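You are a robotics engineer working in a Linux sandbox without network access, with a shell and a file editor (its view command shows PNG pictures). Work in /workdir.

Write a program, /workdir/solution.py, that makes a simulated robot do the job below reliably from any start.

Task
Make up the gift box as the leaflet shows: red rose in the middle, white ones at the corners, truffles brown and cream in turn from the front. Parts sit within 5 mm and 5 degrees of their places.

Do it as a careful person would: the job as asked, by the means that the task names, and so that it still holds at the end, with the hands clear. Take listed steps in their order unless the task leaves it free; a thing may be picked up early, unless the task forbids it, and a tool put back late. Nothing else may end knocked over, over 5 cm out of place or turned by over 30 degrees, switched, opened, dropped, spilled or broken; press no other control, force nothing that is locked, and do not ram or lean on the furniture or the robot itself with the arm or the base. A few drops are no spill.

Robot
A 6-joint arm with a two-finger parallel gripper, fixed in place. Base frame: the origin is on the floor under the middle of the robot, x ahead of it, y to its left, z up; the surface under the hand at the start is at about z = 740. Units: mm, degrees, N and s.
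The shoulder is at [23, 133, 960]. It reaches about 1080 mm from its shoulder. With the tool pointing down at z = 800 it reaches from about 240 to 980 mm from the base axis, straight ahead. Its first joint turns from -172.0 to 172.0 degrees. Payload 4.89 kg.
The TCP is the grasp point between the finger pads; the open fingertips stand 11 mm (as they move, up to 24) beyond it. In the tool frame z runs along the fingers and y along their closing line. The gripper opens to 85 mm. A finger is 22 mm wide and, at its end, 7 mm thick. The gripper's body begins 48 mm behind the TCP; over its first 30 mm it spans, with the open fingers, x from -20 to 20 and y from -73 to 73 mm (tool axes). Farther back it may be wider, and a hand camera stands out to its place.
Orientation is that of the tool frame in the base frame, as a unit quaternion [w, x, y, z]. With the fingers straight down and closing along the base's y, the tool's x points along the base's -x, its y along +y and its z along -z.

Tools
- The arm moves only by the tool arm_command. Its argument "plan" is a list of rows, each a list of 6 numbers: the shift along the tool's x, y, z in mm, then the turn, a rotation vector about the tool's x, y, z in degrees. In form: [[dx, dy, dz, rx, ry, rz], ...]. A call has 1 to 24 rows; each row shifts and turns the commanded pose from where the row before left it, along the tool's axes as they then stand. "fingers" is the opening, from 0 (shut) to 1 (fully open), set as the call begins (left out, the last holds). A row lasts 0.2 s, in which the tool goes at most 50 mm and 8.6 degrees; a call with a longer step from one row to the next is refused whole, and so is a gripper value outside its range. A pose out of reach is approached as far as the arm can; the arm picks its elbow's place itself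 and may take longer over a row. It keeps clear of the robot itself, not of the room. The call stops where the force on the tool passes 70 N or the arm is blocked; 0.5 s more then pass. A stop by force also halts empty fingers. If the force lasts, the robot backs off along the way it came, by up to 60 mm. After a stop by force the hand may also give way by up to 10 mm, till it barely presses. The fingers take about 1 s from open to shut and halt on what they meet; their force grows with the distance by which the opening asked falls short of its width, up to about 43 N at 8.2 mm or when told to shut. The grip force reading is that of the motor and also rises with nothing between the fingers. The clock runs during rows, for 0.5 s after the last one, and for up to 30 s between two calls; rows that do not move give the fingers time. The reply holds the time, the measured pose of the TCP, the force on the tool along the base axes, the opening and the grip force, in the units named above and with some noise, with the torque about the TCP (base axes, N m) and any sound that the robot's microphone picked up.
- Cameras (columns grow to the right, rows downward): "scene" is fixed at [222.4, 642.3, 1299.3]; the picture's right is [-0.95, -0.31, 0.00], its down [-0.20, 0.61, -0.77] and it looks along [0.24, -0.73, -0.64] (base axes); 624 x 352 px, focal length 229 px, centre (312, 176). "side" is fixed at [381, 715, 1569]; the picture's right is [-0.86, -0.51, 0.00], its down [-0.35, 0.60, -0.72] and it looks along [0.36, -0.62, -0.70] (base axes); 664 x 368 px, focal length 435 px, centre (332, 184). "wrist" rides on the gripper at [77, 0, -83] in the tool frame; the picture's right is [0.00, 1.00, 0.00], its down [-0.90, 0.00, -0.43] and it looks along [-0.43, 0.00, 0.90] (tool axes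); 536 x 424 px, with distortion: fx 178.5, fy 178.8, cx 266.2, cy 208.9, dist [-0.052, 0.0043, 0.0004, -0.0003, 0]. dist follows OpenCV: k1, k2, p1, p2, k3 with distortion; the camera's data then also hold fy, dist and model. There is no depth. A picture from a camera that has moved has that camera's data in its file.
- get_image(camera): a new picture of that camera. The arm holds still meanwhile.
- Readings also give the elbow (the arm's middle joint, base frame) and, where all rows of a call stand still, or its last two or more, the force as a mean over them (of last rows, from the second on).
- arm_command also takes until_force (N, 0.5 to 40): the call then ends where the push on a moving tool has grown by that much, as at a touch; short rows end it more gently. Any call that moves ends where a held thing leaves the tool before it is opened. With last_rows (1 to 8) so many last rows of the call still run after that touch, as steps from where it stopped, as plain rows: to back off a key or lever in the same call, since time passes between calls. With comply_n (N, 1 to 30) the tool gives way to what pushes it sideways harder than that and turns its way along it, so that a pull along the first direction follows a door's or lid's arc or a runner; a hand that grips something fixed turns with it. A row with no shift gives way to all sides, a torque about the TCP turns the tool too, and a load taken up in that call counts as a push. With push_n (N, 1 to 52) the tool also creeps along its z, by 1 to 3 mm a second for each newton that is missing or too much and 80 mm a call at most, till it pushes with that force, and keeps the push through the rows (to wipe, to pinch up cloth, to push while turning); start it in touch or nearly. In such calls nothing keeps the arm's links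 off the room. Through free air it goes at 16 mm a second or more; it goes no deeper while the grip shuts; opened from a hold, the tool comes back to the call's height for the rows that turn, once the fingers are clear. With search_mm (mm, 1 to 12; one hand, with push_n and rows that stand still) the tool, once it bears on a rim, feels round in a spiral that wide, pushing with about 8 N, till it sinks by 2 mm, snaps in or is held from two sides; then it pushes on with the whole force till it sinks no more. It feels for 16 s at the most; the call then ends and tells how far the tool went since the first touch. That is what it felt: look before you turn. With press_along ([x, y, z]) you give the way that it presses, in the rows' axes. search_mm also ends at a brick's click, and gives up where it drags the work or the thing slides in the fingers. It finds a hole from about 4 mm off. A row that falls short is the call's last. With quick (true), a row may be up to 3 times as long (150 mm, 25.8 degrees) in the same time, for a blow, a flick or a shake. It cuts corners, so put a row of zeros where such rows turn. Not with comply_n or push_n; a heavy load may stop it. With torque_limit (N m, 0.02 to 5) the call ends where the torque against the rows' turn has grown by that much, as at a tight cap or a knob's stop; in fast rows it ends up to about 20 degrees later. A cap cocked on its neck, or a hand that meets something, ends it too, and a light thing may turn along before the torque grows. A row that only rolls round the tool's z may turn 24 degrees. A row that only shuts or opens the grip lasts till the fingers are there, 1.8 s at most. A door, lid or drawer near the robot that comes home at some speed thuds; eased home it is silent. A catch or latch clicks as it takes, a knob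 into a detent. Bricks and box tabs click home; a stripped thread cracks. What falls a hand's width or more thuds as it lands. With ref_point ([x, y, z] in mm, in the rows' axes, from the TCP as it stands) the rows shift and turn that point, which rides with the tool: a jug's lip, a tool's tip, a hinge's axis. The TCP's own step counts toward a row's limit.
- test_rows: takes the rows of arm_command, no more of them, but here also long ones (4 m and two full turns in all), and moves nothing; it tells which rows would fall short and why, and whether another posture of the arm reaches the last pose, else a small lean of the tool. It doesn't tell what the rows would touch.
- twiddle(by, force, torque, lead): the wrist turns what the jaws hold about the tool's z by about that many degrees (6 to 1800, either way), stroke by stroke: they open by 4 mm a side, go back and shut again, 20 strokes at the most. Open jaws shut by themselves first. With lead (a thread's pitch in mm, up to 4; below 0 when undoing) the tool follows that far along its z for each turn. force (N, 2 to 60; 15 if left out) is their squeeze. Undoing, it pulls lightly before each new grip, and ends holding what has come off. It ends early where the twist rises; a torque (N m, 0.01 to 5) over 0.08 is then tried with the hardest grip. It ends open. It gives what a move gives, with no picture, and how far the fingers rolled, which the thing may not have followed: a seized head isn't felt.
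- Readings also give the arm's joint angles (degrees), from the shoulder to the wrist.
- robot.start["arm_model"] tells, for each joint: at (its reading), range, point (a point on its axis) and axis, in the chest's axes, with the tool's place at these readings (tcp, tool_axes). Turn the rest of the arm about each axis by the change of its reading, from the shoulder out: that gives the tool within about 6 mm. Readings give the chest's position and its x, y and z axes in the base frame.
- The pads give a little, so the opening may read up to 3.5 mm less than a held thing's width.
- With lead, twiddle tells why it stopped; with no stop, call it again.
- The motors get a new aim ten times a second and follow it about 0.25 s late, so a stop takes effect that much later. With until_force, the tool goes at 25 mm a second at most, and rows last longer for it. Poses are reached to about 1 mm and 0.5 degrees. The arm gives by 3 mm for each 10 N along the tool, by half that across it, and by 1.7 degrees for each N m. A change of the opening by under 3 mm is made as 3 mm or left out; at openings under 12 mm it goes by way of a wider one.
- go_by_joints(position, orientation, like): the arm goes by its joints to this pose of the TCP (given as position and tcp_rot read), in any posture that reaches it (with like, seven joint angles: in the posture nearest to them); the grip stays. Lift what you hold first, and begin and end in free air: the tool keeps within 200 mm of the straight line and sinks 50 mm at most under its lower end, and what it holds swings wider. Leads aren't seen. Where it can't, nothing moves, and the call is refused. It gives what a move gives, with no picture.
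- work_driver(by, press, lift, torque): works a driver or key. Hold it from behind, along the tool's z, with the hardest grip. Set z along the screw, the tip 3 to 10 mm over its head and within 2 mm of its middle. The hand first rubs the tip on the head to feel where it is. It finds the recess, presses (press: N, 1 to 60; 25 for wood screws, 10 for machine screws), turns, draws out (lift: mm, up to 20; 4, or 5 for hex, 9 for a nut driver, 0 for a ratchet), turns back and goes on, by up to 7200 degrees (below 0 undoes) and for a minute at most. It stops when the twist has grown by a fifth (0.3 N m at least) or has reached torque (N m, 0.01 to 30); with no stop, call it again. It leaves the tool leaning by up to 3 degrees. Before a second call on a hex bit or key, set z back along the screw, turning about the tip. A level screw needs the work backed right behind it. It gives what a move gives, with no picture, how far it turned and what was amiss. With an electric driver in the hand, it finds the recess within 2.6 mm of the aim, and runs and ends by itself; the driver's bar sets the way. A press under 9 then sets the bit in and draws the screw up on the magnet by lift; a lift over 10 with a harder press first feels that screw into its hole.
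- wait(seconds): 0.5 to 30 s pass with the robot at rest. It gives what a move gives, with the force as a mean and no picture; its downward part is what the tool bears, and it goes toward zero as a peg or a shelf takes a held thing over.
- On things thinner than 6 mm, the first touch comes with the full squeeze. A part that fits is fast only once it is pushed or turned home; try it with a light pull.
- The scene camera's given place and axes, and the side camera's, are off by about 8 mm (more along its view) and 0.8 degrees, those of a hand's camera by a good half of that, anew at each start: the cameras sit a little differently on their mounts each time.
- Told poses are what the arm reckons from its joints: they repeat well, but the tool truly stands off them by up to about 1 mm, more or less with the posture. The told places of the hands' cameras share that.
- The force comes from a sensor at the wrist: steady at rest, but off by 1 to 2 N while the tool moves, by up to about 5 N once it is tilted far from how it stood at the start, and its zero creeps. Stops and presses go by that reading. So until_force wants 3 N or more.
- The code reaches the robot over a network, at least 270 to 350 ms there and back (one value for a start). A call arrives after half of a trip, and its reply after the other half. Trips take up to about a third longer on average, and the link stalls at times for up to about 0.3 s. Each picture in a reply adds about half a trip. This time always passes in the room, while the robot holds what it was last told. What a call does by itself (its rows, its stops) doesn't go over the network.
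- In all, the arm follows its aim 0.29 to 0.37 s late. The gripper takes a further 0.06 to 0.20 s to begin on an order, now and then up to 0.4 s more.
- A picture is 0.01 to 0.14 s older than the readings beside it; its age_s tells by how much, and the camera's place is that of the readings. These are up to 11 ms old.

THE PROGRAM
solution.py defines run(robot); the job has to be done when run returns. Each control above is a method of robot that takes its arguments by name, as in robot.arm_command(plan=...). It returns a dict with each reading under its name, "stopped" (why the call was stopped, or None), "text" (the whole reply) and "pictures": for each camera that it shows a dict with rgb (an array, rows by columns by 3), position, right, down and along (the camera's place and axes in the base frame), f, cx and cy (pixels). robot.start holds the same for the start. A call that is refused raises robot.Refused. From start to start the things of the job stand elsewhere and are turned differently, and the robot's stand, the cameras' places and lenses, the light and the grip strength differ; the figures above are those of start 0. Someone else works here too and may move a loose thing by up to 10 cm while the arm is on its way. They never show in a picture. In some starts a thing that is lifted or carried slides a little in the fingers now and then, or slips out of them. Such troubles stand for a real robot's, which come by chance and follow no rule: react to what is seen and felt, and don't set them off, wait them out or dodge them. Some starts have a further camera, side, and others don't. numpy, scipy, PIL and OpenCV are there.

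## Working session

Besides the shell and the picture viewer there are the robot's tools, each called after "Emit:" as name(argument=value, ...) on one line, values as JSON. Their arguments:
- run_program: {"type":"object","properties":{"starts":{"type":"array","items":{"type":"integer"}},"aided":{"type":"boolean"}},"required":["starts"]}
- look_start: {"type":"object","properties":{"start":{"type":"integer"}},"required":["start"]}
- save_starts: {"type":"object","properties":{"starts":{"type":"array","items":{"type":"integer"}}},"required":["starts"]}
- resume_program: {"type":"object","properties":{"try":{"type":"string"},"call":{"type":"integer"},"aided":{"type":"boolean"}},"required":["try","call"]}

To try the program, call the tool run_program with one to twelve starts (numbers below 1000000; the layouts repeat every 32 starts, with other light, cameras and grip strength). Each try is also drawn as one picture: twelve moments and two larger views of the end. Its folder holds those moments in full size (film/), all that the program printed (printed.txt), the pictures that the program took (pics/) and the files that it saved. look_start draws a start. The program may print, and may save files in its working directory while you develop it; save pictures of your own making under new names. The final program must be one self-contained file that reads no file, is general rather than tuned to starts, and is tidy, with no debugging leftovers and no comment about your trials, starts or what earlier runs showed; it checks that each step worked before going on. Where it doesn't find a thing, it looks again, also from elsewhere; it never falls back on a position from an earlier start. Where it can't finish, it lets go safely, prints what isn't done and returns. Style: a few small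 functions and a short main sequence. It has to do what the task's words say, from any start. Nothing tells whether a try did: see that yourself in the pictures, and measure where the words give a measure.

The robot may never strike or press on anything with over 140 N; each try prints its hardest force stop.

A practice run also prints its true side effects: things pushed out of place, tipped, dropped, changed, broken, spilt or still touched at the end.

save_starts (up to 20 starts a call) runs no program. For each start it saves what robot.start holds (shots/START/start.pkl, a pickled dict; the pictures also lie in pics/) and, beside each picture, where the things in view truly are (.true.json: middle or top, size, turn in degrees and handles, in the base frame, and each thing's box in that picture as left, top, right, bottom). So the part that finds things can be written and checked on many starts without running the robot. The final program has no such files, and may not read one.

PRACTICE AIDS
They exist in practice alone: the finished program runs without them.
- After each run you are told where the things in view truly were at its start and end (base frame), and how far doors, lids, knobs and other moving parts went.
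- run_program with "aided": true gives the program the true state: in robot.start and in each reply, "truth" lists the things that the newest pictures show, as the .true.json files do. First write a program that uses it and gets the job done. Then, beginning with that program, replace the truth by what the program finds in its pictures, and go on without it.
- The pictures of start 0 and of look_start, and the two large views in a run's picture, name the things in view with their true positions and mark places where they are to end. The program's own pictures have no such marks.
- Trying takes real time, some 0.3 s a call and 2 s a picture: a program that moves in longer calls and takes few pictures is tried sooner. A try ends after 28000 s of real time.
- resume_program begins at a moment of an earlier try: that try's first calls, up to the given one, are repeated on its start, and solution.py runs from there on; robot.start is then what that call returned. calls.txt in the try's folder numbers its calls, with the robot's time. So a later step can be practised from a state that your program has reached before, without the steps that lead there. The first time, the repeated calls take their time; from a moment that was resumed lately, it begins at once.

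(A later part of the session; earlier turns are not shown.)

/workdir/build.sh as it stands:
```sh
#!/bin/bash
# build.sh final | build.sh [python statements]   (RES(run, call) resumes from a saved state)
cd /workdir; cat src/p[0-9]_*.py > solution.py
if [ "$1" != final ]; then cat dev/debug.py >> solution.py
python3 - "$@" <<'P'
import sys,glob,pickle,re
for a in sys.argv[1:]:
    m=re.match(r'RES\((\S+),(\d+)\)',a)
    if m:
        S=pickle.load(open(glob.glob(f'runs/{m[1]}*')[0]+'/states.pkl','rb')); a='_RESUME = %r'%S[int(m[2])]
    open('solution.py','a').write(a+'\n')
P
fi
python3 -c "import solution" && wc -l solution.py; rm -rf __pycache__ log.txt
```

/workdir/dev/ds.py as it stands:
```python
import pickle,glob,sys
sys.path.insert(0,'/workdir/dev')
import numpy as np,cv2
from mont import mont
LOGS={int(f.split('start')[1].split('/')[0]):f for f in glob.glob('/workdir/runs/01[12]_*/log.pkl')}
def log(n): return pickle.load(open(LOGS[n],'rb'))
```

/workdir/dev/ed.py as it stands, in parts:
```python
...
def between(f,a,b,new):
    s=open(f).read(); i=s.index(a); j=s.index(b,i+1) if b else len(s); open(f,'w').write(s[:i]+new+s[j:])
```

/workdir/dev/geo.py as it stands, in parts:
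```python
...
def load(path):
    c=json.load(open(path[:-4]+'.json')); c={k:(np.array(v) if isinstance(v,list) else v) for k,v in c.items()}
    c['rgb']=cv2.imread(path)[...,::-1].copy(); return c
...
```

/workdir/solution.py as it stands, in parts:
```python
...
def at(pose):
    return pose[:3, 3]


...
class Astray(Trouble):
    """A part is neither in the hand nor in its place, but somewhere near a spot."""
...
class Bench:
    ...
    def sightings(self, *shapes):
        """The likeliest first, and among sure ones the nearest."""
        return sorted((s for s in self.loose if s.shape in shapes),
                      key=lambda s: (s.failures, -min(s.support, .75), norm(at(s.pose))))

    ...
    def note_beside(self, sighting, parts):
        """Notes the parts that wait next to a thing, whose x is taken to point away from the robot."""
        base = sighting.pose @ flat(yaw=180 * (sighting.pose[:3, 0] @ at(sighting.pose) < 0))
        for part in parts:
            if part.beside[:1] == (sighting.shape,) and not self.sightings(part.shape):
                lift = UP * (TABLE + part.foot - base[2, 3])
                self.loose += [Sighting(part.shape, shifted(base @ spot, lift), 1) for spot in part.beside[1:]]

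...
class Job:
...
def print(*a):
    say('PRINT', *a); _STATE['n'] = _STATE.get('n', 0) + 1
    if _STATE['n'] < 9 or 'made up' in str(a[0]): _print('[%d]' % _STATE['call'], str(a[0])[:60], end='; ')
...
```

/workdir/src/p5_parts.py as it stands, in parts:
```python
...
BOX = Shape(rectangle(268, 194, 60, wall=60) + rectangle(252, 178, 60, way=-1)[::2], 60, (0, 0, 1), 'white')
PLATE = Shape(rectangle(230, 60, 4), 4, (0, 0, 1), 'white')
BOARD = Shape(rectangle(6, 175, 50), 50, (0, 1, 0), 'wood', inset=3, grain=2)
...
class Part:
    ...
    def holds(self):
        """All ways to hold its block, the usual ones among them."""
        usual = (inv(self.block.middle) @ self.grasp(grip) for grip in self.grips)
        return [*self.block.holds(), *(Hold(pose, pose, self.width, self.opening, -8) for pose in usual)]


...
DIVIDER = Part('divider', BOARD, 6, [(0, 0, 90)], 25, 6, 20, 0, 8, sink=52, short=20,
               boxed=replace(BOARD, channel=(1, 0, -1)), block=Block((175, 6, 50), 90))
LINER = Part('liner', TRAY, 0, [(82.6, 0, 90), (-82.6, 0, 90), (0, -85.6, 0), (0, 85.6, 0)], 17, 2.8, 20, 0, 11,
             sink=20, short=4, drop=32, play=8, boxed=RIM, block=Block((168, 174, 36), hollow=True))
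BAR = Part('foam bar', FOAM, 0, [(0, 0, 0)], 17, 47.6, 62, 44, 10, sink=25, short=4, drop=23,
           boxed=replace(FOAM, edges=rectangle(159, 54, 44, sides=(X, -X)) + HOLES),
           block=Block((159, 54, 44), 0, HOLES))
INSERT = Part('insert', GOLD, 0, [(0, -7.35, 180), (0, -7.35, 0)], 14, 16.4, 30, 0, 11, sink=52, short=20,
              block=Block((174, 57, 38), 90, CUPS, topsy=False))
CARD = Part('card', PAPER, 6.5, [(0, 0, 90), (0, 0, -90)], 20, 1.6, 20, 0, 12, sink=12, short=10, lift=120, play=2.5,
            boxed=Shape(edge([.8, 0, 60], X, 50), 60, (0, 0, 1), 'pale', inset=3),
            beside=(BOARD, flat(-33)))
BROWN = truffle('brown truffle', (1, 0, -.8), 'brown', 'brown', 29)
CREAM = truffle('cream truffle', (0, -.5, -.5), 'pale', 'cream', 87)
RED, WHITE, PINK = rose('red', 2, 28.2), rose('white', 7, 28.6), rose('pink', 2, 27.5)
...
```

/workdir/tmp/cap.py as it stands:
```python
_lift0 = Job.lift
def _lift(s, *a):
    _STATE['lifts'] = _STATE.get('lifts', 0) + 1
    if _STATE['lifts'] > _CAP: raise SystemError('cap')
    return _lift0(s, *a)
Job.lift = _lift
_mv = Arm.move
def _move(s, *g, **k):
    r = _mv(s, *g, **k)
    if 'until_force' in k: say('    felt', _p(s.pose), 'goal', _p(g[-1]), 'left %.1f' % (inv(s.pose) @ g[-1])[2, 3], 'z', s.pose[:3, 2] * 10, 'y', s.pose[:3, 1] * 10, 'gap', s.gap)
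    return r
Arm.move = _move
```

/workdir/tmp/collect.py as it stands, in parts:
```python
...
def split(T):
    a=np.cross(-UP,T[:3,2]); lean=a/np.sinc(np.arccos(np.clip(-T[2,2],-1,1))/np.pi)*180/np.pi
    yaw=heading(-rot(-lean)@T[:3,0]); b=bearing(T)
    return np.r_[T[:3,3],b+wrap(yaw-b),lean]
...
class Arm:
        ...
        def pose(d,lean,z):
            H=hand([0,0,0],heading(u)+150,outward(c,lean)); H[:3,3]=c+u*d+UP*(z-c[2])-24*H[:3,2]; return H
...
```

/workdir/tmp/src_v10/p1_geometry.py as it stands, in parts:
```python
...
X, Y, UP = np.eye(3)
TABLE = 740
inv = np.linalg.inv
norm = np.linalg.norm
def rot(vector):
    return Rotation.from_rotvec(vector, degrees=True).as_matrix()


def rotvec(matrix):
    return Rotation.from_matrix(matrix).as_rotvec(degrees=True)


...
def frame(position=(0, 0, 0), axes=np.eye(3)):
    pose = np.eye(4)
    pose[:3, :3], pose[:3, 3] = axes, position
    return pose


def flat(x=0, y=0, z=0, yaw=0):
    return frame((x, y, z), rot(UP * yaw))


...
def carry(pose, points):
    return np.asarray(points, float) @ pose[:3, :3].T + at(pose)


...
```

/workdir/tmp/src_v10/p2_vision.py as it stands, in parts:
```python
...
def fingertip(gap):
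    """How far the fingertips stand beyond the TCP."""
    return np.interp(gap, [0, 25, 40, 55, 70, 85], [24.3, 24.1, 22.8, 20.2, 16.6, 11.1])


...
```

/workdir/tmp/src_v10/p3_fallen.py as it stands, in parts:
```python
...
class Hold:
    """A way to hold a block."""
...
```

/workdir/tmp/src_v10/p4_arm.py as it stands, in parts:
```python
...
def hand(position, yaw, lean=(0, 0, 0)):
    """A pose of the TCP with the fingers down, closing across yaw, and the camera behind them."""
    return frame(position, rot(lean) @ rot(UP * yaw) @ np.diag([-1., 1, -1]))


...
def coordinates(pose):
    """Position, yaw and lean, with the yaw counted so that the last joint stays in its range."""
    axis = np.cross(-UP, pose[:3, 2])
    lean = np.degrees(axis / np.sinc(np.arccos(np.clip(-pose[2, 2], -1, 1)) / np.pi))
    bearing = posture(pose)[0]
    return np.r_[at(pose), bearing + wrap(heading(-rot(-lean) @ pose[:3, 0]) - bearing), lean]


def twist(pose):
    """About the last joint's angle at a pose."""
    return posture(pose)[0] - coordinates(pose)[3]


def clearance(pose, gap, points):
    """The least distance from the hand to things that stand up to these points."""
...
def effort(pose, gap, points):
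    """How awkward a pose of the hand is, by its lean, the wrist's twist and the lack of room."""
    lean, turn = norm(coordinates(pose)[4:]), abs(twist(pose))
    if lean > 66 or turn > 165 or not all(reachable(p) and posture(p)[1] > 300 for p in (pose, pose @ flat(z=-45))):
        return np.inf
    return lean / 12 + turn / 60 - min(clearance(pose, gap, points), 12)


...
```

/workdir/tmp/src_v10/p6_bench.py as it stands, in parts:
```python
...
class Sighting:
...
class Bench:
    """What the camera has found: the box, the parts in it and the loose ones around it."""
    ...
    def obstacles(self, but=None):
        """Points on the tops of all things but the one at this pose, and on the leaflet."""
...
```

```bash
cd /workdir && python3 -c "
import pickle;print(list(pickle.load(open('runs/088_start344/states.pkl','rb'))))"; cat > tmp/slipped.py <<'E'
_take0 = Job.take
def _take(s, step):
    if not _STATE.get('slipped'):
        _STATE['slipped'] = 1; sg = s.bench.sightings(step.part.shape)[0]; s.bench.loose.remove(sg); s.bench.note_beside(sg, s.parts)
        s.bench.last[sg.shape] = sg.pose
        raise Astray('slipped', at(sg.pose))
    return _take0(s, step)
Job.take = _take
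E
./build.sh "RES(088,25)" "_LAST=1" "_CAP=5" && cat tmp/cap.py tmp/slipped.py >> solution.py
```

```text
[25, 44]
1553 solution.py
```

Emit:
resume_program(try="077_start344", call=35, aided=true)

```text
start 344: the program ran to its end; ended at 381 s after 120 calls; force stops 0; side effects: none; picture: runs/089_start344/film.png
truly, at the start (base frame, mm): wooden gift box middle [342.0, -592.0, 770.0], turned -175.0 degrees; plywood divider middle [285.0, -401.0, 771.0], turned -71.0 degrees; plastic liner middle [89.0, -474.0, 758.0], turned 180.0 degrees; foam bar middle [124.0, -657.0, 762.0], turned -89.0 degrees; foam bar middle [72.0, -844.0, 762.0], turned 88.0 degrees; foam bar middle [-66.0, -729.0, 762.0], turned -131.0 degrees; short rose middle [696.0, -553.0, 795.0], turned -165.0 degrees; short rose middle [717.0, -626.0, 795.0], turned -125.0 degrees; short rose middle [532.0, -518.0, 795.0], turned -85.0 degrees; short rose middle [551.0, -589.0, 795.0], turned -45.0 degrees; short rose middle [568.0, -666.0, 795.0], turned -5.0 degrees; short rose middle [676.0, -477.0, 795.0], turned 35.0 degrees; short rose middle [642.0, -643.0, 795.0], turned 75.0 degrees; short rose middle [603.0, -498.0, 795.0], turned 115.0 degrees; short rose middle [622.0, -572.0, 795.0], turned 155.0 degrees; truffle insert middle [-131.0, -504.0, 765.0], turned -3.0 degrees
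truly, at the end (base frame, mm): wooden gift box middle [343.0, -599.0, 770.0], turned -175.0 degrees; plywood divider middle [304.0, -430.0, 753.0], turned 111.0 degrees; plastic liner middle [89.0, -474.0, 758.0], turned 180.0 degrees; foam bar middle [124.0, -657.0, 762.0], turned -89.0 degrees; foam bar middle [72.0, -844.0, 762.0], turned 88.0 degrees; foam bar middle [-66.0, -729.0, 762.0], turned -131.0 degrees; short rose middle [696.0, -553.0, 795.0], turned -165.0 degrees; short rose middle [717.0, -626.0, 795.0], turned -125.0 degrees; short rose middle [532.0, -518.0, 795.0], turned -85.0 degrees; short rose middle [551.0, -589.0, 795.0], turned -45.0 degrees; short rose middle [568.0, -666.0, 795.0], turned -5.0 degrees; short rose middle [676.0, -477.0, 795.0], turned 35.0 degrees; short rose middle [642.0, -643.0, 795.0], turned 75.0 degrees; short rose middle [603.0, -498.0, 795.0], turned 115.0 degrees; short rose middle [622.0, -572.0, 795.0], turned 155.0 degrees; truffle insert middle [-131.0, -504.0, 765.0], turned -3.0 degrees
[0] divider: slipped; [22] divider: the grip missed the fallen divider; [42] divider: the grip missed the fallen divider; [64] divider: the grip missed the fallen divider; [84] divider: the grip missed the fallen divider; [106] divider: the grip missed the fallen divider; eve(step, middle)
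  File "solution.py", line 1366, in retrieve
    self.lift(step.part, middle)
    ~~~~~~~~~^^^^^^^^^^^^^^^^^^^
  File "solution.py", line 1557, in _lift
    if _STATE['lifts'] > _CAP: raise SystemError('cap')
                               ^^^^^^^^^^^^^^^^^^^^^^^^
SystemError: cap
```

```bash
cd /workdir && grep -v "fit \|search\|grip 0.0 -> 0\|File\|\^\|~~" runs/089_start344/log.txt | cut -c1-190 | head -60
```

```text
[0 0s] INSTALL divider
[0 0s] PRINT divider: slipped
[15 124s]   hunt divider [ 281.7 -398.2  746. ] -> (301.8 -425.9 753.4 y20.5 t65.2) [([304.0, -430.0, 753.0], 116)]
[15 124s]   stands_ready divider (301.8 -425.9 753.4 y20.5 t65.2) -> False 
[15 124s] LIFT divider (301.8 -425.9 753.4 y20.5 t65.2)
[16 139s]    grip 74.0 -> 74.1 f0.0 F[-0.4, 0.5, 0.1]
[16 139s]    lean goal (387.0 -418.4 802.6 y-150.9 t31.4) tw -84
[19 148s]    STOP stopped in row 4: the force on the tool changed by as much a  [384.4, -418.3, 797.1] [1.1, 0.4, 0.2] [0.08, 0.22, 0.0] 74.1
[19 148s]     felt (383.1 -416.7 797.1 y-151.0 t31.5) goal (366.5 -407.1 764.2 y-150.9 t31.4) left 38.1 z [-4.6  2.5 -8.5] y [-3.1  8.5  4.2] gap 74.1
[21 150s]    grip 74.0 -> 74.1 f0.0 F[0.6, -0.4, -0.2]
[22 151s] PRINT divider: the grip missed the fallen divider
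[36 175s]   hunt divider [ 301.8 -425.9  753.4] -> (302.0 -426.2 753.5 y-159.8 t64.6) [([304.0, -430.0, 753.0], 116)]
[36 175s]   stands_ready divider (302.0 -426.2 753.5 y-159.8 t64.6) -> False 
[36 175s] LIFT divider (302.0 -426.2 753.5 y-159.8 t64.6)
[37 190s]    grip 74.0 -> 74.4 f0.0 F[-0.1, 0.5, 0.6]
[37 190s]    lean goal (310.5 -449.6 806.0 y20.2 t25.4) tw 85
[39 195s]    STOP stopped in row 3: the force on the tool changed by as much a  [311.7, -449.9, 807.7] [-0.3, 3.8, 6.3] [-0.16, 0.06, -0.04] 75.3
[39 195s]     felt (310.4 -448.3 807.7 y20.4 t25.3) goal (303.9 -431.4 765.3 y20.2 t25.4) left 46.0 z [-1.5  4.  -9. ] y [ 3.1 -8.5 -4.3] gap 75.3
[41 198s]    grip 74.0 -> 74.4 f0.1 F[-0.3, 3.8, 4.9]
[42 199s] PRINT divider: the grip missed the fallen divider
[57 226s]   hunt divider [ 302.  -426.2  753.5] -> (301.6 -426.2 753.3 y-159.7 t66.0) [([304.0, -430.0, 753.0], 116)]
[57 226s]   stands_ready divider (301.6 -426.2 753.3 y-159.7 t66.0) -> False 
[57 226s] LIFT divider (301.6 -426.2 753.3 y-159.7 t66.0)
[58 241s]    grip 74.0 -> 74.1 f0.1 F[-0.1, 0.7, 0.7]
[58 241s]    lean goal (358.3 -428.6 803.0 y-151.3 t30.7) tw -87
[61 250s]    STOP stopped in row 4: the force on the tool changed by as much a  [356.9, -429.3, 799.7] [1.1, -0.2, 0.2] [0.04, 0.2, -0.01] 74.1
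[61 250s]     felt (355.6 -427.7 799.7 y-151.0 t30.6) goal (338.1 -417.8 764.2 y-151.3 t30.7) left 40.7 z [-4.5  2.4 -8.6] y [-3.2  8.5  4.1] gap 74.1
[63 252s]    grip 74.0 -> 74.1 f0.0 F[1.0, -0.5, -0.2]
[64 254s] PRINT divider: the grip missed the fallen divider
[78 277s]   hunt divider [ 301.6 -426.2  753.3] -> (301.6 -426.3 754.1 y20.3 t64.0) [([304.0, -430.0, 753.0], 116)]
[78 277s]   stands_ready divider (301.6 -426.3 754.1 y20.3 t64.0) -> False 
[78 277s] LIFT divider (301.6 -426.3 754.1 y20.3 t64.0)
[79 291s]    grip 74.0 -> 74.1 f0.0 F[0.0, 0.5, 0.6]
[79 291s]    lean goal (282.1 -460.6 806.1 y20.3 t26.0) tw 82
[81 296s]    STOP stopped in row 4: the force on the tool changed by as much a  [282.7, -459.6, 805.2] [-1.1, 2.8, 6.2] [-0.14, 0.06, -0.06] 75.9
[81 296s]     felt (281.4 -458.0 805.1 y20.2 t25.3) goal (275.4 -442.1 765.7 y20.3 t26.0) left 42.9 z [-1.4  4.  -9. ] y [ 3.1 -8.5 -4.3] gap 75.9
[83 299s]    grip 74.0 -> 75.3 f0.0 F[-0.9, 4.1, 6.0]
[84 301s] PRINT divider: the grip missed the fallen divider
[99 329s]   hunt divider [ 301.6 -426.3  754.1] -> (301.6 -426.2 753.7 y-159.6 t65.0) [([304.0, -430.0, 753.0], 116)]
[99 329s]   stands_ready divider (301.6 -426.2 753.7 y-159.6 t65.0) -> False 
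[99 329s] LIFT divider (301.6 -426.2 753.7 y-159.6 t65.0)
[100 343s]    grip 74.0 -> 74.1 f0.0 F[0.0, 0.6, 0.4]
[100 343s]    lean goal (386.7 -418.9 803.1 y-150.9 t31.4) tw -85
[103 353s]    STOP stopped in row 15: the force on the tool changed by as much   [372.2, -411.5, 773.4] [0.9, -0.3, 0.7] [0.08, 0.26, -0.03] 74.1
[103 353s]     felt (371.0 -409.9 773.3 y-150.7 t31.4) goal (366.3 -407.5 764.7 y-150.9 t31.4) left 10.1 z [-4.5  2.6 -8.5] y [-3.2  8.5  4.2] gap 74.1
[105 356s]    grip 74.0 -> 74.1 f0.1 F[1.3, -0.2, 0.0]
[106 357s] PRINT divider: the grip missed the fallen divider
[120 380s]   hunt divider [ 301.6 -426.2  753.7] -> (302.0 -426.1 753.8 y20.4 t64.8) [([304.0, -430.0, 753.0], 116)]
[120 380s]   stands_ready divider (302.0 -426.1 753.8 y20.4 t64.8) -> False 
[120 380s] Traceback (most recent call last):
    try: _run(_Robot(robot))
    if not job.install(job.todo[0]):
    try: return _ins(s, step)
    r = f(s, *a, **k)
    spot = self.retrieve(step, middle)
    self.lift(step.part, middle)
    if _STATE['lifts'] > _CAP: raise SystemError('cap')
SystemError: cap

[120 380s] END real 162 s
```

```bash
cd /workdir && cat > tmp/h1.py <<'E'
import sys; sys.path.insert(0,'dev')
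from lib import *
SH=[BOX, PLATE] + [p.shape for p in (DIVIDER, LINER, BAR, INSERT, CARD, BROWN, CREAM, RED, WHITE, PINK)]
def state(run):
    S=pickle.load(open(glob.glob(f'runs/{run}*')[0]+'/states.pkl','rb')); r=pickle.loads(S[min(S)])
    b=Bench(None); b.box,b.home=r['box'],r['home']; b.loose=[Sighting(SH[i],p,q) for i,p,q in r['loose']]
    sg=b.sightings(BOARD)[0]; b.loose.remove(sg); b.note_beside(sg,[CARD]); return b,sg
def table(b,middle,holds,n=14):
    steps=np.arange(-160,161,8); ground=flat(*at(middle)[:2],TABLE-10)
    things=b.obstacles(); ob=np.vstack([things,carry(ground,list(product(steps,steps,[0])))]); R=[]
    for h in holds:
        p=middle@h.start; e=effort(p,h.opening,ob)
        if e<np.inf: R.append([h.cost+e,h.width,h.opening,at(h.end)[0],norm(coordinates(p)[4:]),norm(rotvec((inv(h.start)@h.end)[:3,:3])),clearance(p,h.opening,things),clearance(p,h.opening,ob),twist(p)])
    return np.array(sorted(R))
if __name__=='__main__':
    b,sg=state('088'); np.set_printoptions(precision=0)
    m=flat(301.8,-425.9,753.4,110.5)
    for s in (1,-1):
        M=m@frame(axes=rot(X*65*s)); hi=max([carry(M,[0,0,25]),carry(M,[0,0,-25])],key=lambda p:p[2])
        if norm(hi[:2])<norm(at(M)[:2]): break
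    R=table(b,M,DIVIDER.holds()); print('cost width opening x lean swing clear clear+table twist'); print(R[:6]); print(R[R[:,1]==6][:8])
    print(sg.pose, carry(inv(sg.pose),at(M)))
E
python3 tmp/h1.py
```

```text
cost width opening x lean swing clear clear+table twist
[[-18.   6.  80.   0.  35.  30.   8.   8. -24.]
 [-16.   6.  80.   0.  35.  30.   8.   8. 156.]
 [-10.   6.  68.   0.  35.  30.   8.   8. -24.]
 [ -9.   6.  56.   0.  50.  15.  -1.  -1. -30.]
 [ -8.   6.  68.   0.  35.  30.   8.   8. 156.]
 [ -6.  50.  74.   0.  25.   0.   7.   2.   6.]]
[[-18.   6.  80.   0.  35.  30.   8.   8. -24.]
 [-16.   6.  80.   0.  35.  30.   8.   8. 156.]
 [-10.   6.  68.   0.  35.  30.   8.   8. -24.]
 [ -9.   6.  56.   0.  50.  15.  -1.  -1. -30.]
 [ -8.   6.  68.   0.  35.  30.   8.   8. 156.]
 [ -6.   6.  56.   0.  50.  15.  -2.  -2. 150.]
 [ -4.   6.  80. -30.  35.  30.  -5.  -5. -22.]
 [ -1.   6.  80. -30.  35.  30.  -5.  -5. 158.]]
[[   0.    1.    0.  282.]
 [  -1.    0.    0. -398.]
 [   0.    0.    1.  746.]
 [   0.    0.    0.    1.]] [33. 10.  7.]
```

```bash
cd /workdir && sed -i 's/753.4,110.5/753.4,20.5/' tmp/h1.py && python3 tmp/h1.py && sed -n 30,78p src/p1_geometry.py | grep -v '^$' && grep -n "def points" -B1 -A8 src/p2_vision.py; grep -n "self.points" src/p2_vision.py | head -3
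```

```text
cost width opening x lean swing clear clear+table twist
[[ 13.  50.  74.  67.  32.   0.  -9.  -9. -86.]
 [ 14.  50.  74.  67.  32.   0.  -9.  -9.  94.]
 [ 15.  50.  74.  60.  25.   0. -14. -14. -90.]
 [ 15.  50.  74.  60.  25.   0. -14. -14.  90.]
 [ 15.  50.  74.   0.  25.   0. -18. -18.  84.]
 [ 15.  50.  74.   0.  25.   0. -18. -18. -96.]]
[]
[[   0.    1.    0.  282.]
 [  -1.    0.    0. -398.]
 [   0.    0.    1.  746.]
 [   0.    0.    0.    1.]] [33. 10.  7.]
def unit(angle):
    return np.array([np.cos(np.radians(angle)), np.sin(np.radians(angle)), 0])
def heading(vector):
    return np.degrees(np.arctan2(vector[1], vector[0]))
def wrap(angle, period=360):
    return (angle + period / 2) % period - period / 2
def frame(position=(0, 0, 0), axes=np.eye(3)):
    pose = np.eye(4)
    pose[:3, :3], pose[:3, 3] = axes, position
    return pose
def flat(x=0, y=0, z=0, yaw=0):
    return frame((x, y, z), rot(UP * yaw))
def nudge(six):
    return frame(six[:3], rot(six[3:]))
def shifted(pose, vector):
    return frame(at(pose) + vector, pose[:3, :3])
def at(pose):
    return pose[:3, 3]
def yaw_of(pose):
    return heading(pose[:3, 0])
def carry(pose, points):
    return np.asarray(points, float) @ pose[:3, :3].T + at(pose)
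def apart(a, b):
    """Distance of two points, seen from above."""
    return norm(np.subtract(a[:2], b[:2]))
113:        self.view, self.points = view, shape.points - np.outer(shape.walls * facing, UP)
114:        self.seen = view.sees(carry(pose, self.points))
115:        uv = view.project(carry(pose, self.points))
```

```bash
cd /workdir && python3 - <<'E'
import sys; sys.path.insert(0,'dev')
from ed import *
between('src/p3_fallen.py','    def holds(self):\n        """Across it','class Ball','''    def holds(self):
        """Across it from each of its long sides, or on each wall. A board may swing round as the fingers close."""
        board = self.size.min() < 10
        places, swings = (0, 30, -30, 60, -60) + board * (72, -72), (0,) + board * (15, -15, 30, -30)
        for side, x, pitch, yaw in product((0, 90, 180, 270), places, (0, 20, -20), (0, 180)):
            width, height = np.roll(self.size[1:], side // 90)
            foot, sideways = frame(axes=rot(X * side)) @ flat(x, 0, -height / 2), side % 180 > 0
            if self.hollow:
                foot, width, height, sideways = flat(yaw=side) @ flat(x, 84, -self.size[2] / 2), 3, self.size[2], 0
            grasp = frame(UP * max(height - 24, height / 2 - 8), rot(Y * pitch)) @ hand(UP * fingertip(width), yaw)
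            for swing, margin in product(swings, (12, 24)):
                slant = np.sin(np.radians(abs(swing)))
                start = foot @ frame(axes=rot(X * swing)) @ flat(z=-slant * width / 2) @ grasp
                cost = 10 * sideways + abs(x) / 20 + abs(pitch) / 6 + abs(swing) / 12 - margin / 1.5
                yield Hold(start, foot @ grasp, width, width + margin + 2 * height * slant, cost)


''')
E
cat > tmp/h2.py <<'E'
import sys; sys.path.insert(0,'tmp')
from h1 import *
np.set_printoptions(precision=0); H=DIVIDER.holds(); print(len(H))
runs=['088']+[d.split('/')[-1] for d in sorted(glob.glob('runs/07[06]_*'))][::2]
for run in runs:
    b,sg=state(run); P=sg.pose@flat(yaw=180*(sg.pose[:3,0]@at(sg.pose)<0)); s=''
    for x,z,tilt in ((33,7.4,65),(40,-3,90)):
        M=P@flat(x,5,z,90)@frame(axes=rot(-X*tilt))
        t=time.time(); R=table(b,M,H); s+=' | %s'%R[0][[1,2,3,4,5,6,7]]
    print(run[-3:],'wall %.0f'%(abs(carry(inv(b.box),at(P))[1])-97),s,'%.1fs'%(time.time()-t))
E
python3 tmp/h2.py
```

```text
Traceback (most recent call last):
  File "/workdir/tmp/h2.py", line 3, in <module>
    np.set_printoptions(precision=0); H=DIVIDER.holds(); print(len(H))
                                        ~~~~~~~~~~~~~^^
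  File "/workdir/src/p5_parts.py", line 61, in holds
    return [*self.block.holds(), *(Hold(pose, pose, self.width, self.opening, -8) for pose in usual)]
           ^^^^^^^^^^^^^^^^^^^^^^^^^^^^^^^^^^^^^^^^^^^^^^^^^^^^^^^^^^^^^^^^^^^^^^^^^^^^^^^^^^^^^^^^^^
  File "/workdir/src/p3_fallen.py", line 105, in holds
    places, swings = (0, 30, -30, 60, -60) + board * (72, -72), (0,) + board * (15, -15, 30, -30)
                                             ~~~~~~^~~~~~~~~~~
TypeError: can't multiply sequence by non-int of type 'numpy.bool'
```

```bash
cd /workdir && grep -n "board" src/p3_fallen.py && cat tmp/h2.py && cat build.sh
```

```text
103:        """Across it from each of its long sides, or on each wall. A board may swing round as the fingers close."""
104:        board = self.size.min() < 10
105:        places, swings = (0, 30, -30, 60, -60) + board * (72, -72), (0,) + board * (15, -15, 30, -30)
import sys; sys.path.insert(0,'tmp')
from h1 import *
np.set_printoptions(precision=0); H=DIVIDER.holds(); print(len(H))
runs=['088']+[d.split('/')[-1] for d in sorted(glob.glob('runs/07[06]_*'))][::2]
for run in runs:
    b,sg=state(run); P=sg.pose@flat(yaw=180*(sg.pose[:3,0]@at(sg.pose)<0)); s=''
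    for x,z,tilt in ((33,7.4,65),(40,-3,90)):
        M=P@flat(x,5,z,90)@frame(axes=rot(-X*tilt))
        t=time.time(); R=table(b,M,H); s+=' | %s'%R[0][[1,2,3,4,5,6,7]]
    print(run[-3:],'wall %.0f'%(abs(carry(inv(b.box),at(P))[1])-97),s,'%.1fs'%(time.time()-t))
#!/bin/bash
# build.sh final | build.sh [python statements]   (RES(run, call) resumes from a saved state)
cd /workdir; cat src/p[0-9]_*.py > solution.py
if [ "$1" != final ]; then cat dev/debug.py >> solution.py
python3 - "$@" <<'P'
import sys,glob,pickle,re
for a in sys.argv[1:]:
    m=re.match(r'RES\((\S+),(\d+)\)',a)
    if m:
        S=pickle.load(open(glob.glob(f'runs/{m[1]}*')[0]+'/states.pkl','rb')); a='_RESUME = %r'%S[int(m[2])]
    open('solution.py','a').write(a+'\n')
P
fi
python3 -c "import solution" && wc -l solution.py; rm -rf __pycache__ log.txt
```

```bash
cd /workdir && cat src/p3_fallen.py
```

```text
# ---------------------------------------------------------------- finding a part that has fallen

def region(view, colour, box, spot):
    """How surely each pixel has a colour. Wood and gold are told by being yellower than the table round a spot."""
    if colour not in ('wood', 'gold'):
        return coloured(view.rgb, colour)
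    white = np.median(tones(view.pixels(view.project(carry(box, BOX.patches)))), axis=0)
    light, red, yellow = np.moveaxis(tones(blur(view.rgb, .7)) - white, 2, 0)
    near = norm(np.dstack(np.indices(red.shape)[::-1]) - view.project(spot), axis=2) < 110
    table = near & (light > -1.4) & (red > .1) & (red < .45) & (yellow > .17) & (yellow < .6)
    ratio = np.percentile([.66, *red[table] / yellow[table]], 65)
    excess = (ratio * yellow - red) / (.04 if colour == 'wood' else .1)
    return np.clip(excess - .3, 0, 1) * (yellow > .17) * (red > (.05 if colour == 'wood' else -.1)) * (light > -1.6)


def behind_box(box, eye, points):
    """Which points the box's walls hide from the eye."""
    eye, points = carry(inv(box), eye), carry(inv(box), points)
    at_rim = points + (eye - points) * (60 - points[..., 2:]) / (eye[2] - points[..., 2:])
    inside = [(abs(p[..., :2]) < [130, 93]).all(-1) for p in (points, at_rim)]
    return (points[..., 2] < 55) & (inside[0] != inside[1])


def evolve(score, poses, rng, count, scale, spin):
    """Improves the best poses side by side by ever smaller random changes, till one is left."""
    for scale, count in zip(np.geomspace(scale, .4, 20), np.geomspace(count, 1.5, 20).astype(int)):
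        tries = np.repeat(poses[np.argsort(-score(poses, scale))[:count]], 1200 // count, axis=0)
        change = rng.normal(0, scale, (len(tries), 6)) * (rng.random((len(tries), 6)) < .5)
        change[::1200 // count] = 0
        tries[:, :3, 3] += (tries[:, :3, :3] @ change[:, :3, None])[..., 0]
        tries[:, :3, :3] = tries[:, :3, :3] @ rot(change[:, 3:] * spin)
        poses = tries.reshape(count, -1, 4, 4)[range(count), score(tries, scale).reshape(count, -1).argmax(1)]
    return poses[0]


@dataclass
class Hold:
    """A way to hold a block."""
    start: np.ndarray       # the hand's pose on it as the fingers begin to close
    end: np.ndarray         # and once they have turned it flush with their pads
    width: float
    opening: float
    cost: float


class Block:
    """A part as a plain block with holes in its top. Its origin is in its middle, its x along its length."""
    squeeze = 10            # how far the fingers are told to close past its width
    stray = 60              # how far aside to look for it where it's not at the spot
    room = -np.inf          # the least clearance with which the hand goes for it

    def __init__(self, size, yaw=0, holes=(), hollow=False, topsy=True):
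        self.size, self.hollow = np.array(size, float), hollow
        self.topsy = topsy                              # whether either face may be taken for its top
        self.middle = flat(z=size[2] / 2, yaw=yaw)      # on the part
        self.corners = np.array(list(product((-.5, .5), repeat=3))) * size
        self.inner = np.array(list(product(*[np.linspace(3 - s / 2, s / 2 - 3, s // 40 + 2) for s in size])))
        probes = [[carry(inv(self.middle), p[:3]), UP, 0 * UP, 3 * rot(-yaw * UP) @ p[3:6]] for p in holes]
        for m, n in combinations([X, Y, UP, -X, -Y, -UP], 2):
            along = np.cross(m, n) * size
            for t in np.arange(7 - norm(along) / 2, norm(along) / 2 - 3, 14) / max(norm(along), 1):
                probes.append([(m + n) * size / 2 + t * along, m, n, 1.8 * (m + n)])
        self.probes = np.array(probes).transpose(1, 0, 2)   # points on edges, the two faces there, the way out

    def match(self, view, image, box, poses, scale):
        """How well the block's colour and outline fit one picture, at each pose."""
        points, m, n, out = self.probes
        axes, middles = poses[:, :3, :3], poses[:, None, :3, 3]

        def read(local):
            places = local @ axes.transpose(0, 2, 1) + middles
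            values = cv2.remap(image, np.float32(view.project(places)), None, cv2.INTER_LINEAR)
            return np.where(behind_box(box, at(view.pose), places)[..., None], np.nan, values)

        rays = (at(view.pose) - middles) @ axes - points
        outline = ((rays * m).sum(-1) > 0) != ((rays * n).sum(-1) > 0)
        on, off = read(points - out), read(points + out * max(scale / 3, 1))
        contrast = np.tanh(norm((on - off) * [4, 8, 8, 1], axis=-1)) * (.2 + on[..., 3]) * (1 - .7 * off[..., 3])
        edges = (np.nan_to_num(contrast, nan=.3) * outline).sum(1) / np.maximum(outline.sum(1), len(points) / 2)
        return edges + .7 * np.nan_to_num(read(self.inner)[..., 3], nan=.4).mean(1)

    def find(self, views, shape, box, spot):
        """Its pose near a spot, however it lies, and how well that fits the pictures."""
        regions = [np.where(view.covered, .3, region(view, shape.colour, box, spot)) for view in views]
        images = [np.float32(np.dstack([tones(view.rgb), blur(mask, 1)])) for view, mask in zip(views, regions)]

        def score(poses, scale):
            lowest = (poses[:, 2, :3] @ self.corners.T).min(1)
            poses[:, 2, 3] = np.maximum(poses[:, 2, 3], TABLE - lowest)
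            fits = [self.match(view, image, box, poses, scale) for view, image in zip(views, images)]
            return np.mean(fits, axis=0) - .002 * (poses[:, 2, 3] - TABLE)

        rng, spin = np.random.default_rng(0), 120 / np.hypot(np.roll(self.size, 1), np.roll(self.size, 2))
        poses = np.array([flat(*rng.normal(spot[:2], 35), TABLE + rng.uniform(0, 90), rng.uniform(0, 360))
                          @ frame(axes=rot(rng.normal(0, 12, 3)) @ rot(X * rng.uniform(-100, 100) * (i % 2)))
                          for i in range(8000)])
        rough = evolve(score, poses, rng, 150, 12, spin)
        rolled = [rough @ frame(axes=rot(UP * yaw) @ rot(X * roll)) for yaw in (0, 180) for roll in range(0, 360, 10)]
        best = evolve(score, np.array(rolled), rng, 72, 5, spin)
        return best @ nudge([0, 0, 0, 180 * (self.topsy and best[2, 2] < 0), 0, 0]), score(best[None], 0)[0]

    def holds(self):
        """Across it from each of its long sides, or on each wall. A board may swing round as the fingers close."""
        board = self.size.min() < 10
        places, swings = (0, 30, -30, 60, -60) + board * (72, -72), (0,) + board * (15, -15, 30, -30)
        for side, x, pitch, yaw in product((0, 90, 180, 270), places, (0, 20, -20), (0, 180)):
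            width, height = np.roll(self.size[1:], side // 90)
            foot, sideways = frame(axes=rot(X * side)) @ flat(x, 0, -height / 2), side % 180 > 0
            if self.hollow:
                foot, width, height, sideways = flat(yaw=side) @ flat(x, 84, -self.size[2] / 2), 3, self.size[2], 0
            grasp = frame(UP * max(height - 24, height / 2 - 8), rot(Y * pitch)) @ hand(UP * fingertip(width), yaw)
            for swing, margin in product(swings, (12, 24)):
                slant = np.sin(np.radians(abs(swing)))
                start = foot @ frame(axes=rot(X * swing)) @ flat(z=-slant * width / 2) @ grasp
                cost = 10 * sideways + abs(x) / 20 + abs(pitch) / 6 + abs(swing) / 12 - margin / 1.5
                yield Hold(start, foot @ grasp, width, width + margin + 2 * height * slant, cost)


class Ball(Block):
    """A truffle: a dome in a dark cup. It stands upright, or lies on its side with its x level."""
    squeeze, stray, room = 5, 230, 0

    def __init__(self, dome):
        super().__init__((26, 26, 30))
        self.dome = dome

    def blob(self, views, plane):
        """The likeliest blob of its colours that the pictures show in a plane: score, middle, the dome's heading."""
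        rgb, seen, places = map(np.array, zip(*(view.top_view(plane, 280, 2) for view in views)))
        dark = seen & coloured(rgb, 'brown') & (tones(rgb) @ [0, 1, -.6] > .07)     # redder than the table's shadows
        dome = dark if self.dome == 'brown' else seen & coloured(rgb, self.dome)
        body = dome | dark
        share, dome = (mask.sum(0) / np.maximum(seen.sum(0), 3) for mask in (body, dome))
        scores = (blur(share, 3) - blur(share, 9)) * np.minimum(4 * blur(dome, 4), 1)
        middle = places[0].reshape(-1, 3)[scores.argmax()]
        for radius in (16, 16, 11) * int(scores.max() > .1):
            near = body & (norm(places - middle, axis=3) < radius)
            middle = places[near].mean(0)
        near = body & (norm(places - middle, axis=3) < 11)
        redder = (places[near] - middle).T @ (rgb[near] @ [1, 0, -1])
        return 3 * scores.max(), carry(plane, middle), heading(redder)

    def find(self, views, shape, box, spot):
        blobs = (self.blob(views, flat(*spot[:2], TABLE + height)) for height in range(13, 77, 4))
        score, middle, yaw = max(blobs, key=lambda blob: blob[0])
        rings = [any(support > .6 for _, support in shape.search(view, frame(middle - 15 * UP), 8)) for view in views]
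        upright = sum(rings) > 2
        return flat(*middle, yaw + 90) @ frame(axes=rot(X * (0 if upright else 80))), score + upright

    def holds(self):
        """From its top, or from round its side. Where it's hemmed in, any pinch from above will do to move it."""
        for angle, yaw, x in [*product([0, 80], range(0, 360, 15), (0, 5, -5)), (35, -90, 0),
                              *product(range(50, 126, 15), [90], [0])]:
            top = hand(UP * (fingertip(26) - 5), yaw) @ flat(x)
            grasp, rightable = frame(axes=rot(-X * angle)) @ top, angle != 80 or yaw == 90
            for opening in (38, 46):
                cost = angle / 14 - opening / 2 + abs(x) / 2 + 5 * (not rightable)
                yield Hold(grasp, grasp if rightable else top, 26, opening, cost)
```

```bash
cd /workdir && sed -i 's/board = self.size.min() < 10/board = bool(self.size.min() < 10)/' src/p3_fallen.py && ./build.sh final && timeout 500 python3 tmp/h2.py
```

```text
1431 solution.py
1681
088 wall 99  | [ 6. 80. 80. 40. 30. 19.  9.] | [50. 74. 72.  0.  0.  1.  1.] 0.9s
313 wall 71  | [ 6. 80. 72. 35. 30. 10. 10.] | [ 6. 80. 60. 60. 30. -5. -8.] 0.9s
315 wall 51  | [ 6. 56. 68. 53. 15.  9.  2.] | [  6.  80.  38.  62.  30. -10. -10.] 0.9s
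317 wall 78  | [  6.  80. -72.  35.  30.   6.   6.] | [ 6. 80. 72. 60. 30.  5. -8.] 0.9s
319 wall 59  | [ 6. 30. 72. 65.  0.  2. -0.] | [ 50.  74. -72.   0.   0.   2.   2.] 0.9s
321 wall 63  | [  6.  56. -80.  53.  15.  11.   4.] | [ 50.  74.   0.   0.   0. -17. -17.] 0.9s
323 wall 47  | [ 6. 80. 38. 40. 30. -8. -8.] | [ 50.  74.   0.   0.   0.  15. -11.] 0.8s
325 wall 77  | [  6.  80. -80.  40.  30.  10.   9.] | [ 50.  74. -72.   0.   0.   5.   5.] 1.0s
327 wall 91  | [ 6. 80. 72. 35. 30. 16. 11.] | [50. 77. 60. 15. 15.  4. -3.] 0.9s
329 wall 49  | [  6.  30. -72.  65.   0.  -3.  -3.] | [  6.  80. -72.  60.  30.  -9. -10.] 0.9s
331 wall 41  | [  6.  80. -80.  40.  30.  10.   9.] | [ 50.  74. -72.   0.   0.   6.   6.] 1.0s
333 wall 47  | [  6.  56. -68.  53.  15.  -4.  -4.] | [  6.  80. -68.  62.  30.  -9. -10.] 0.9s
335 wall 76  | [ 6. 80. 72. 35. 30. 12. 11.] | [ 6. 80. 60. 60. 30. -5. -8.] 0.9s
```

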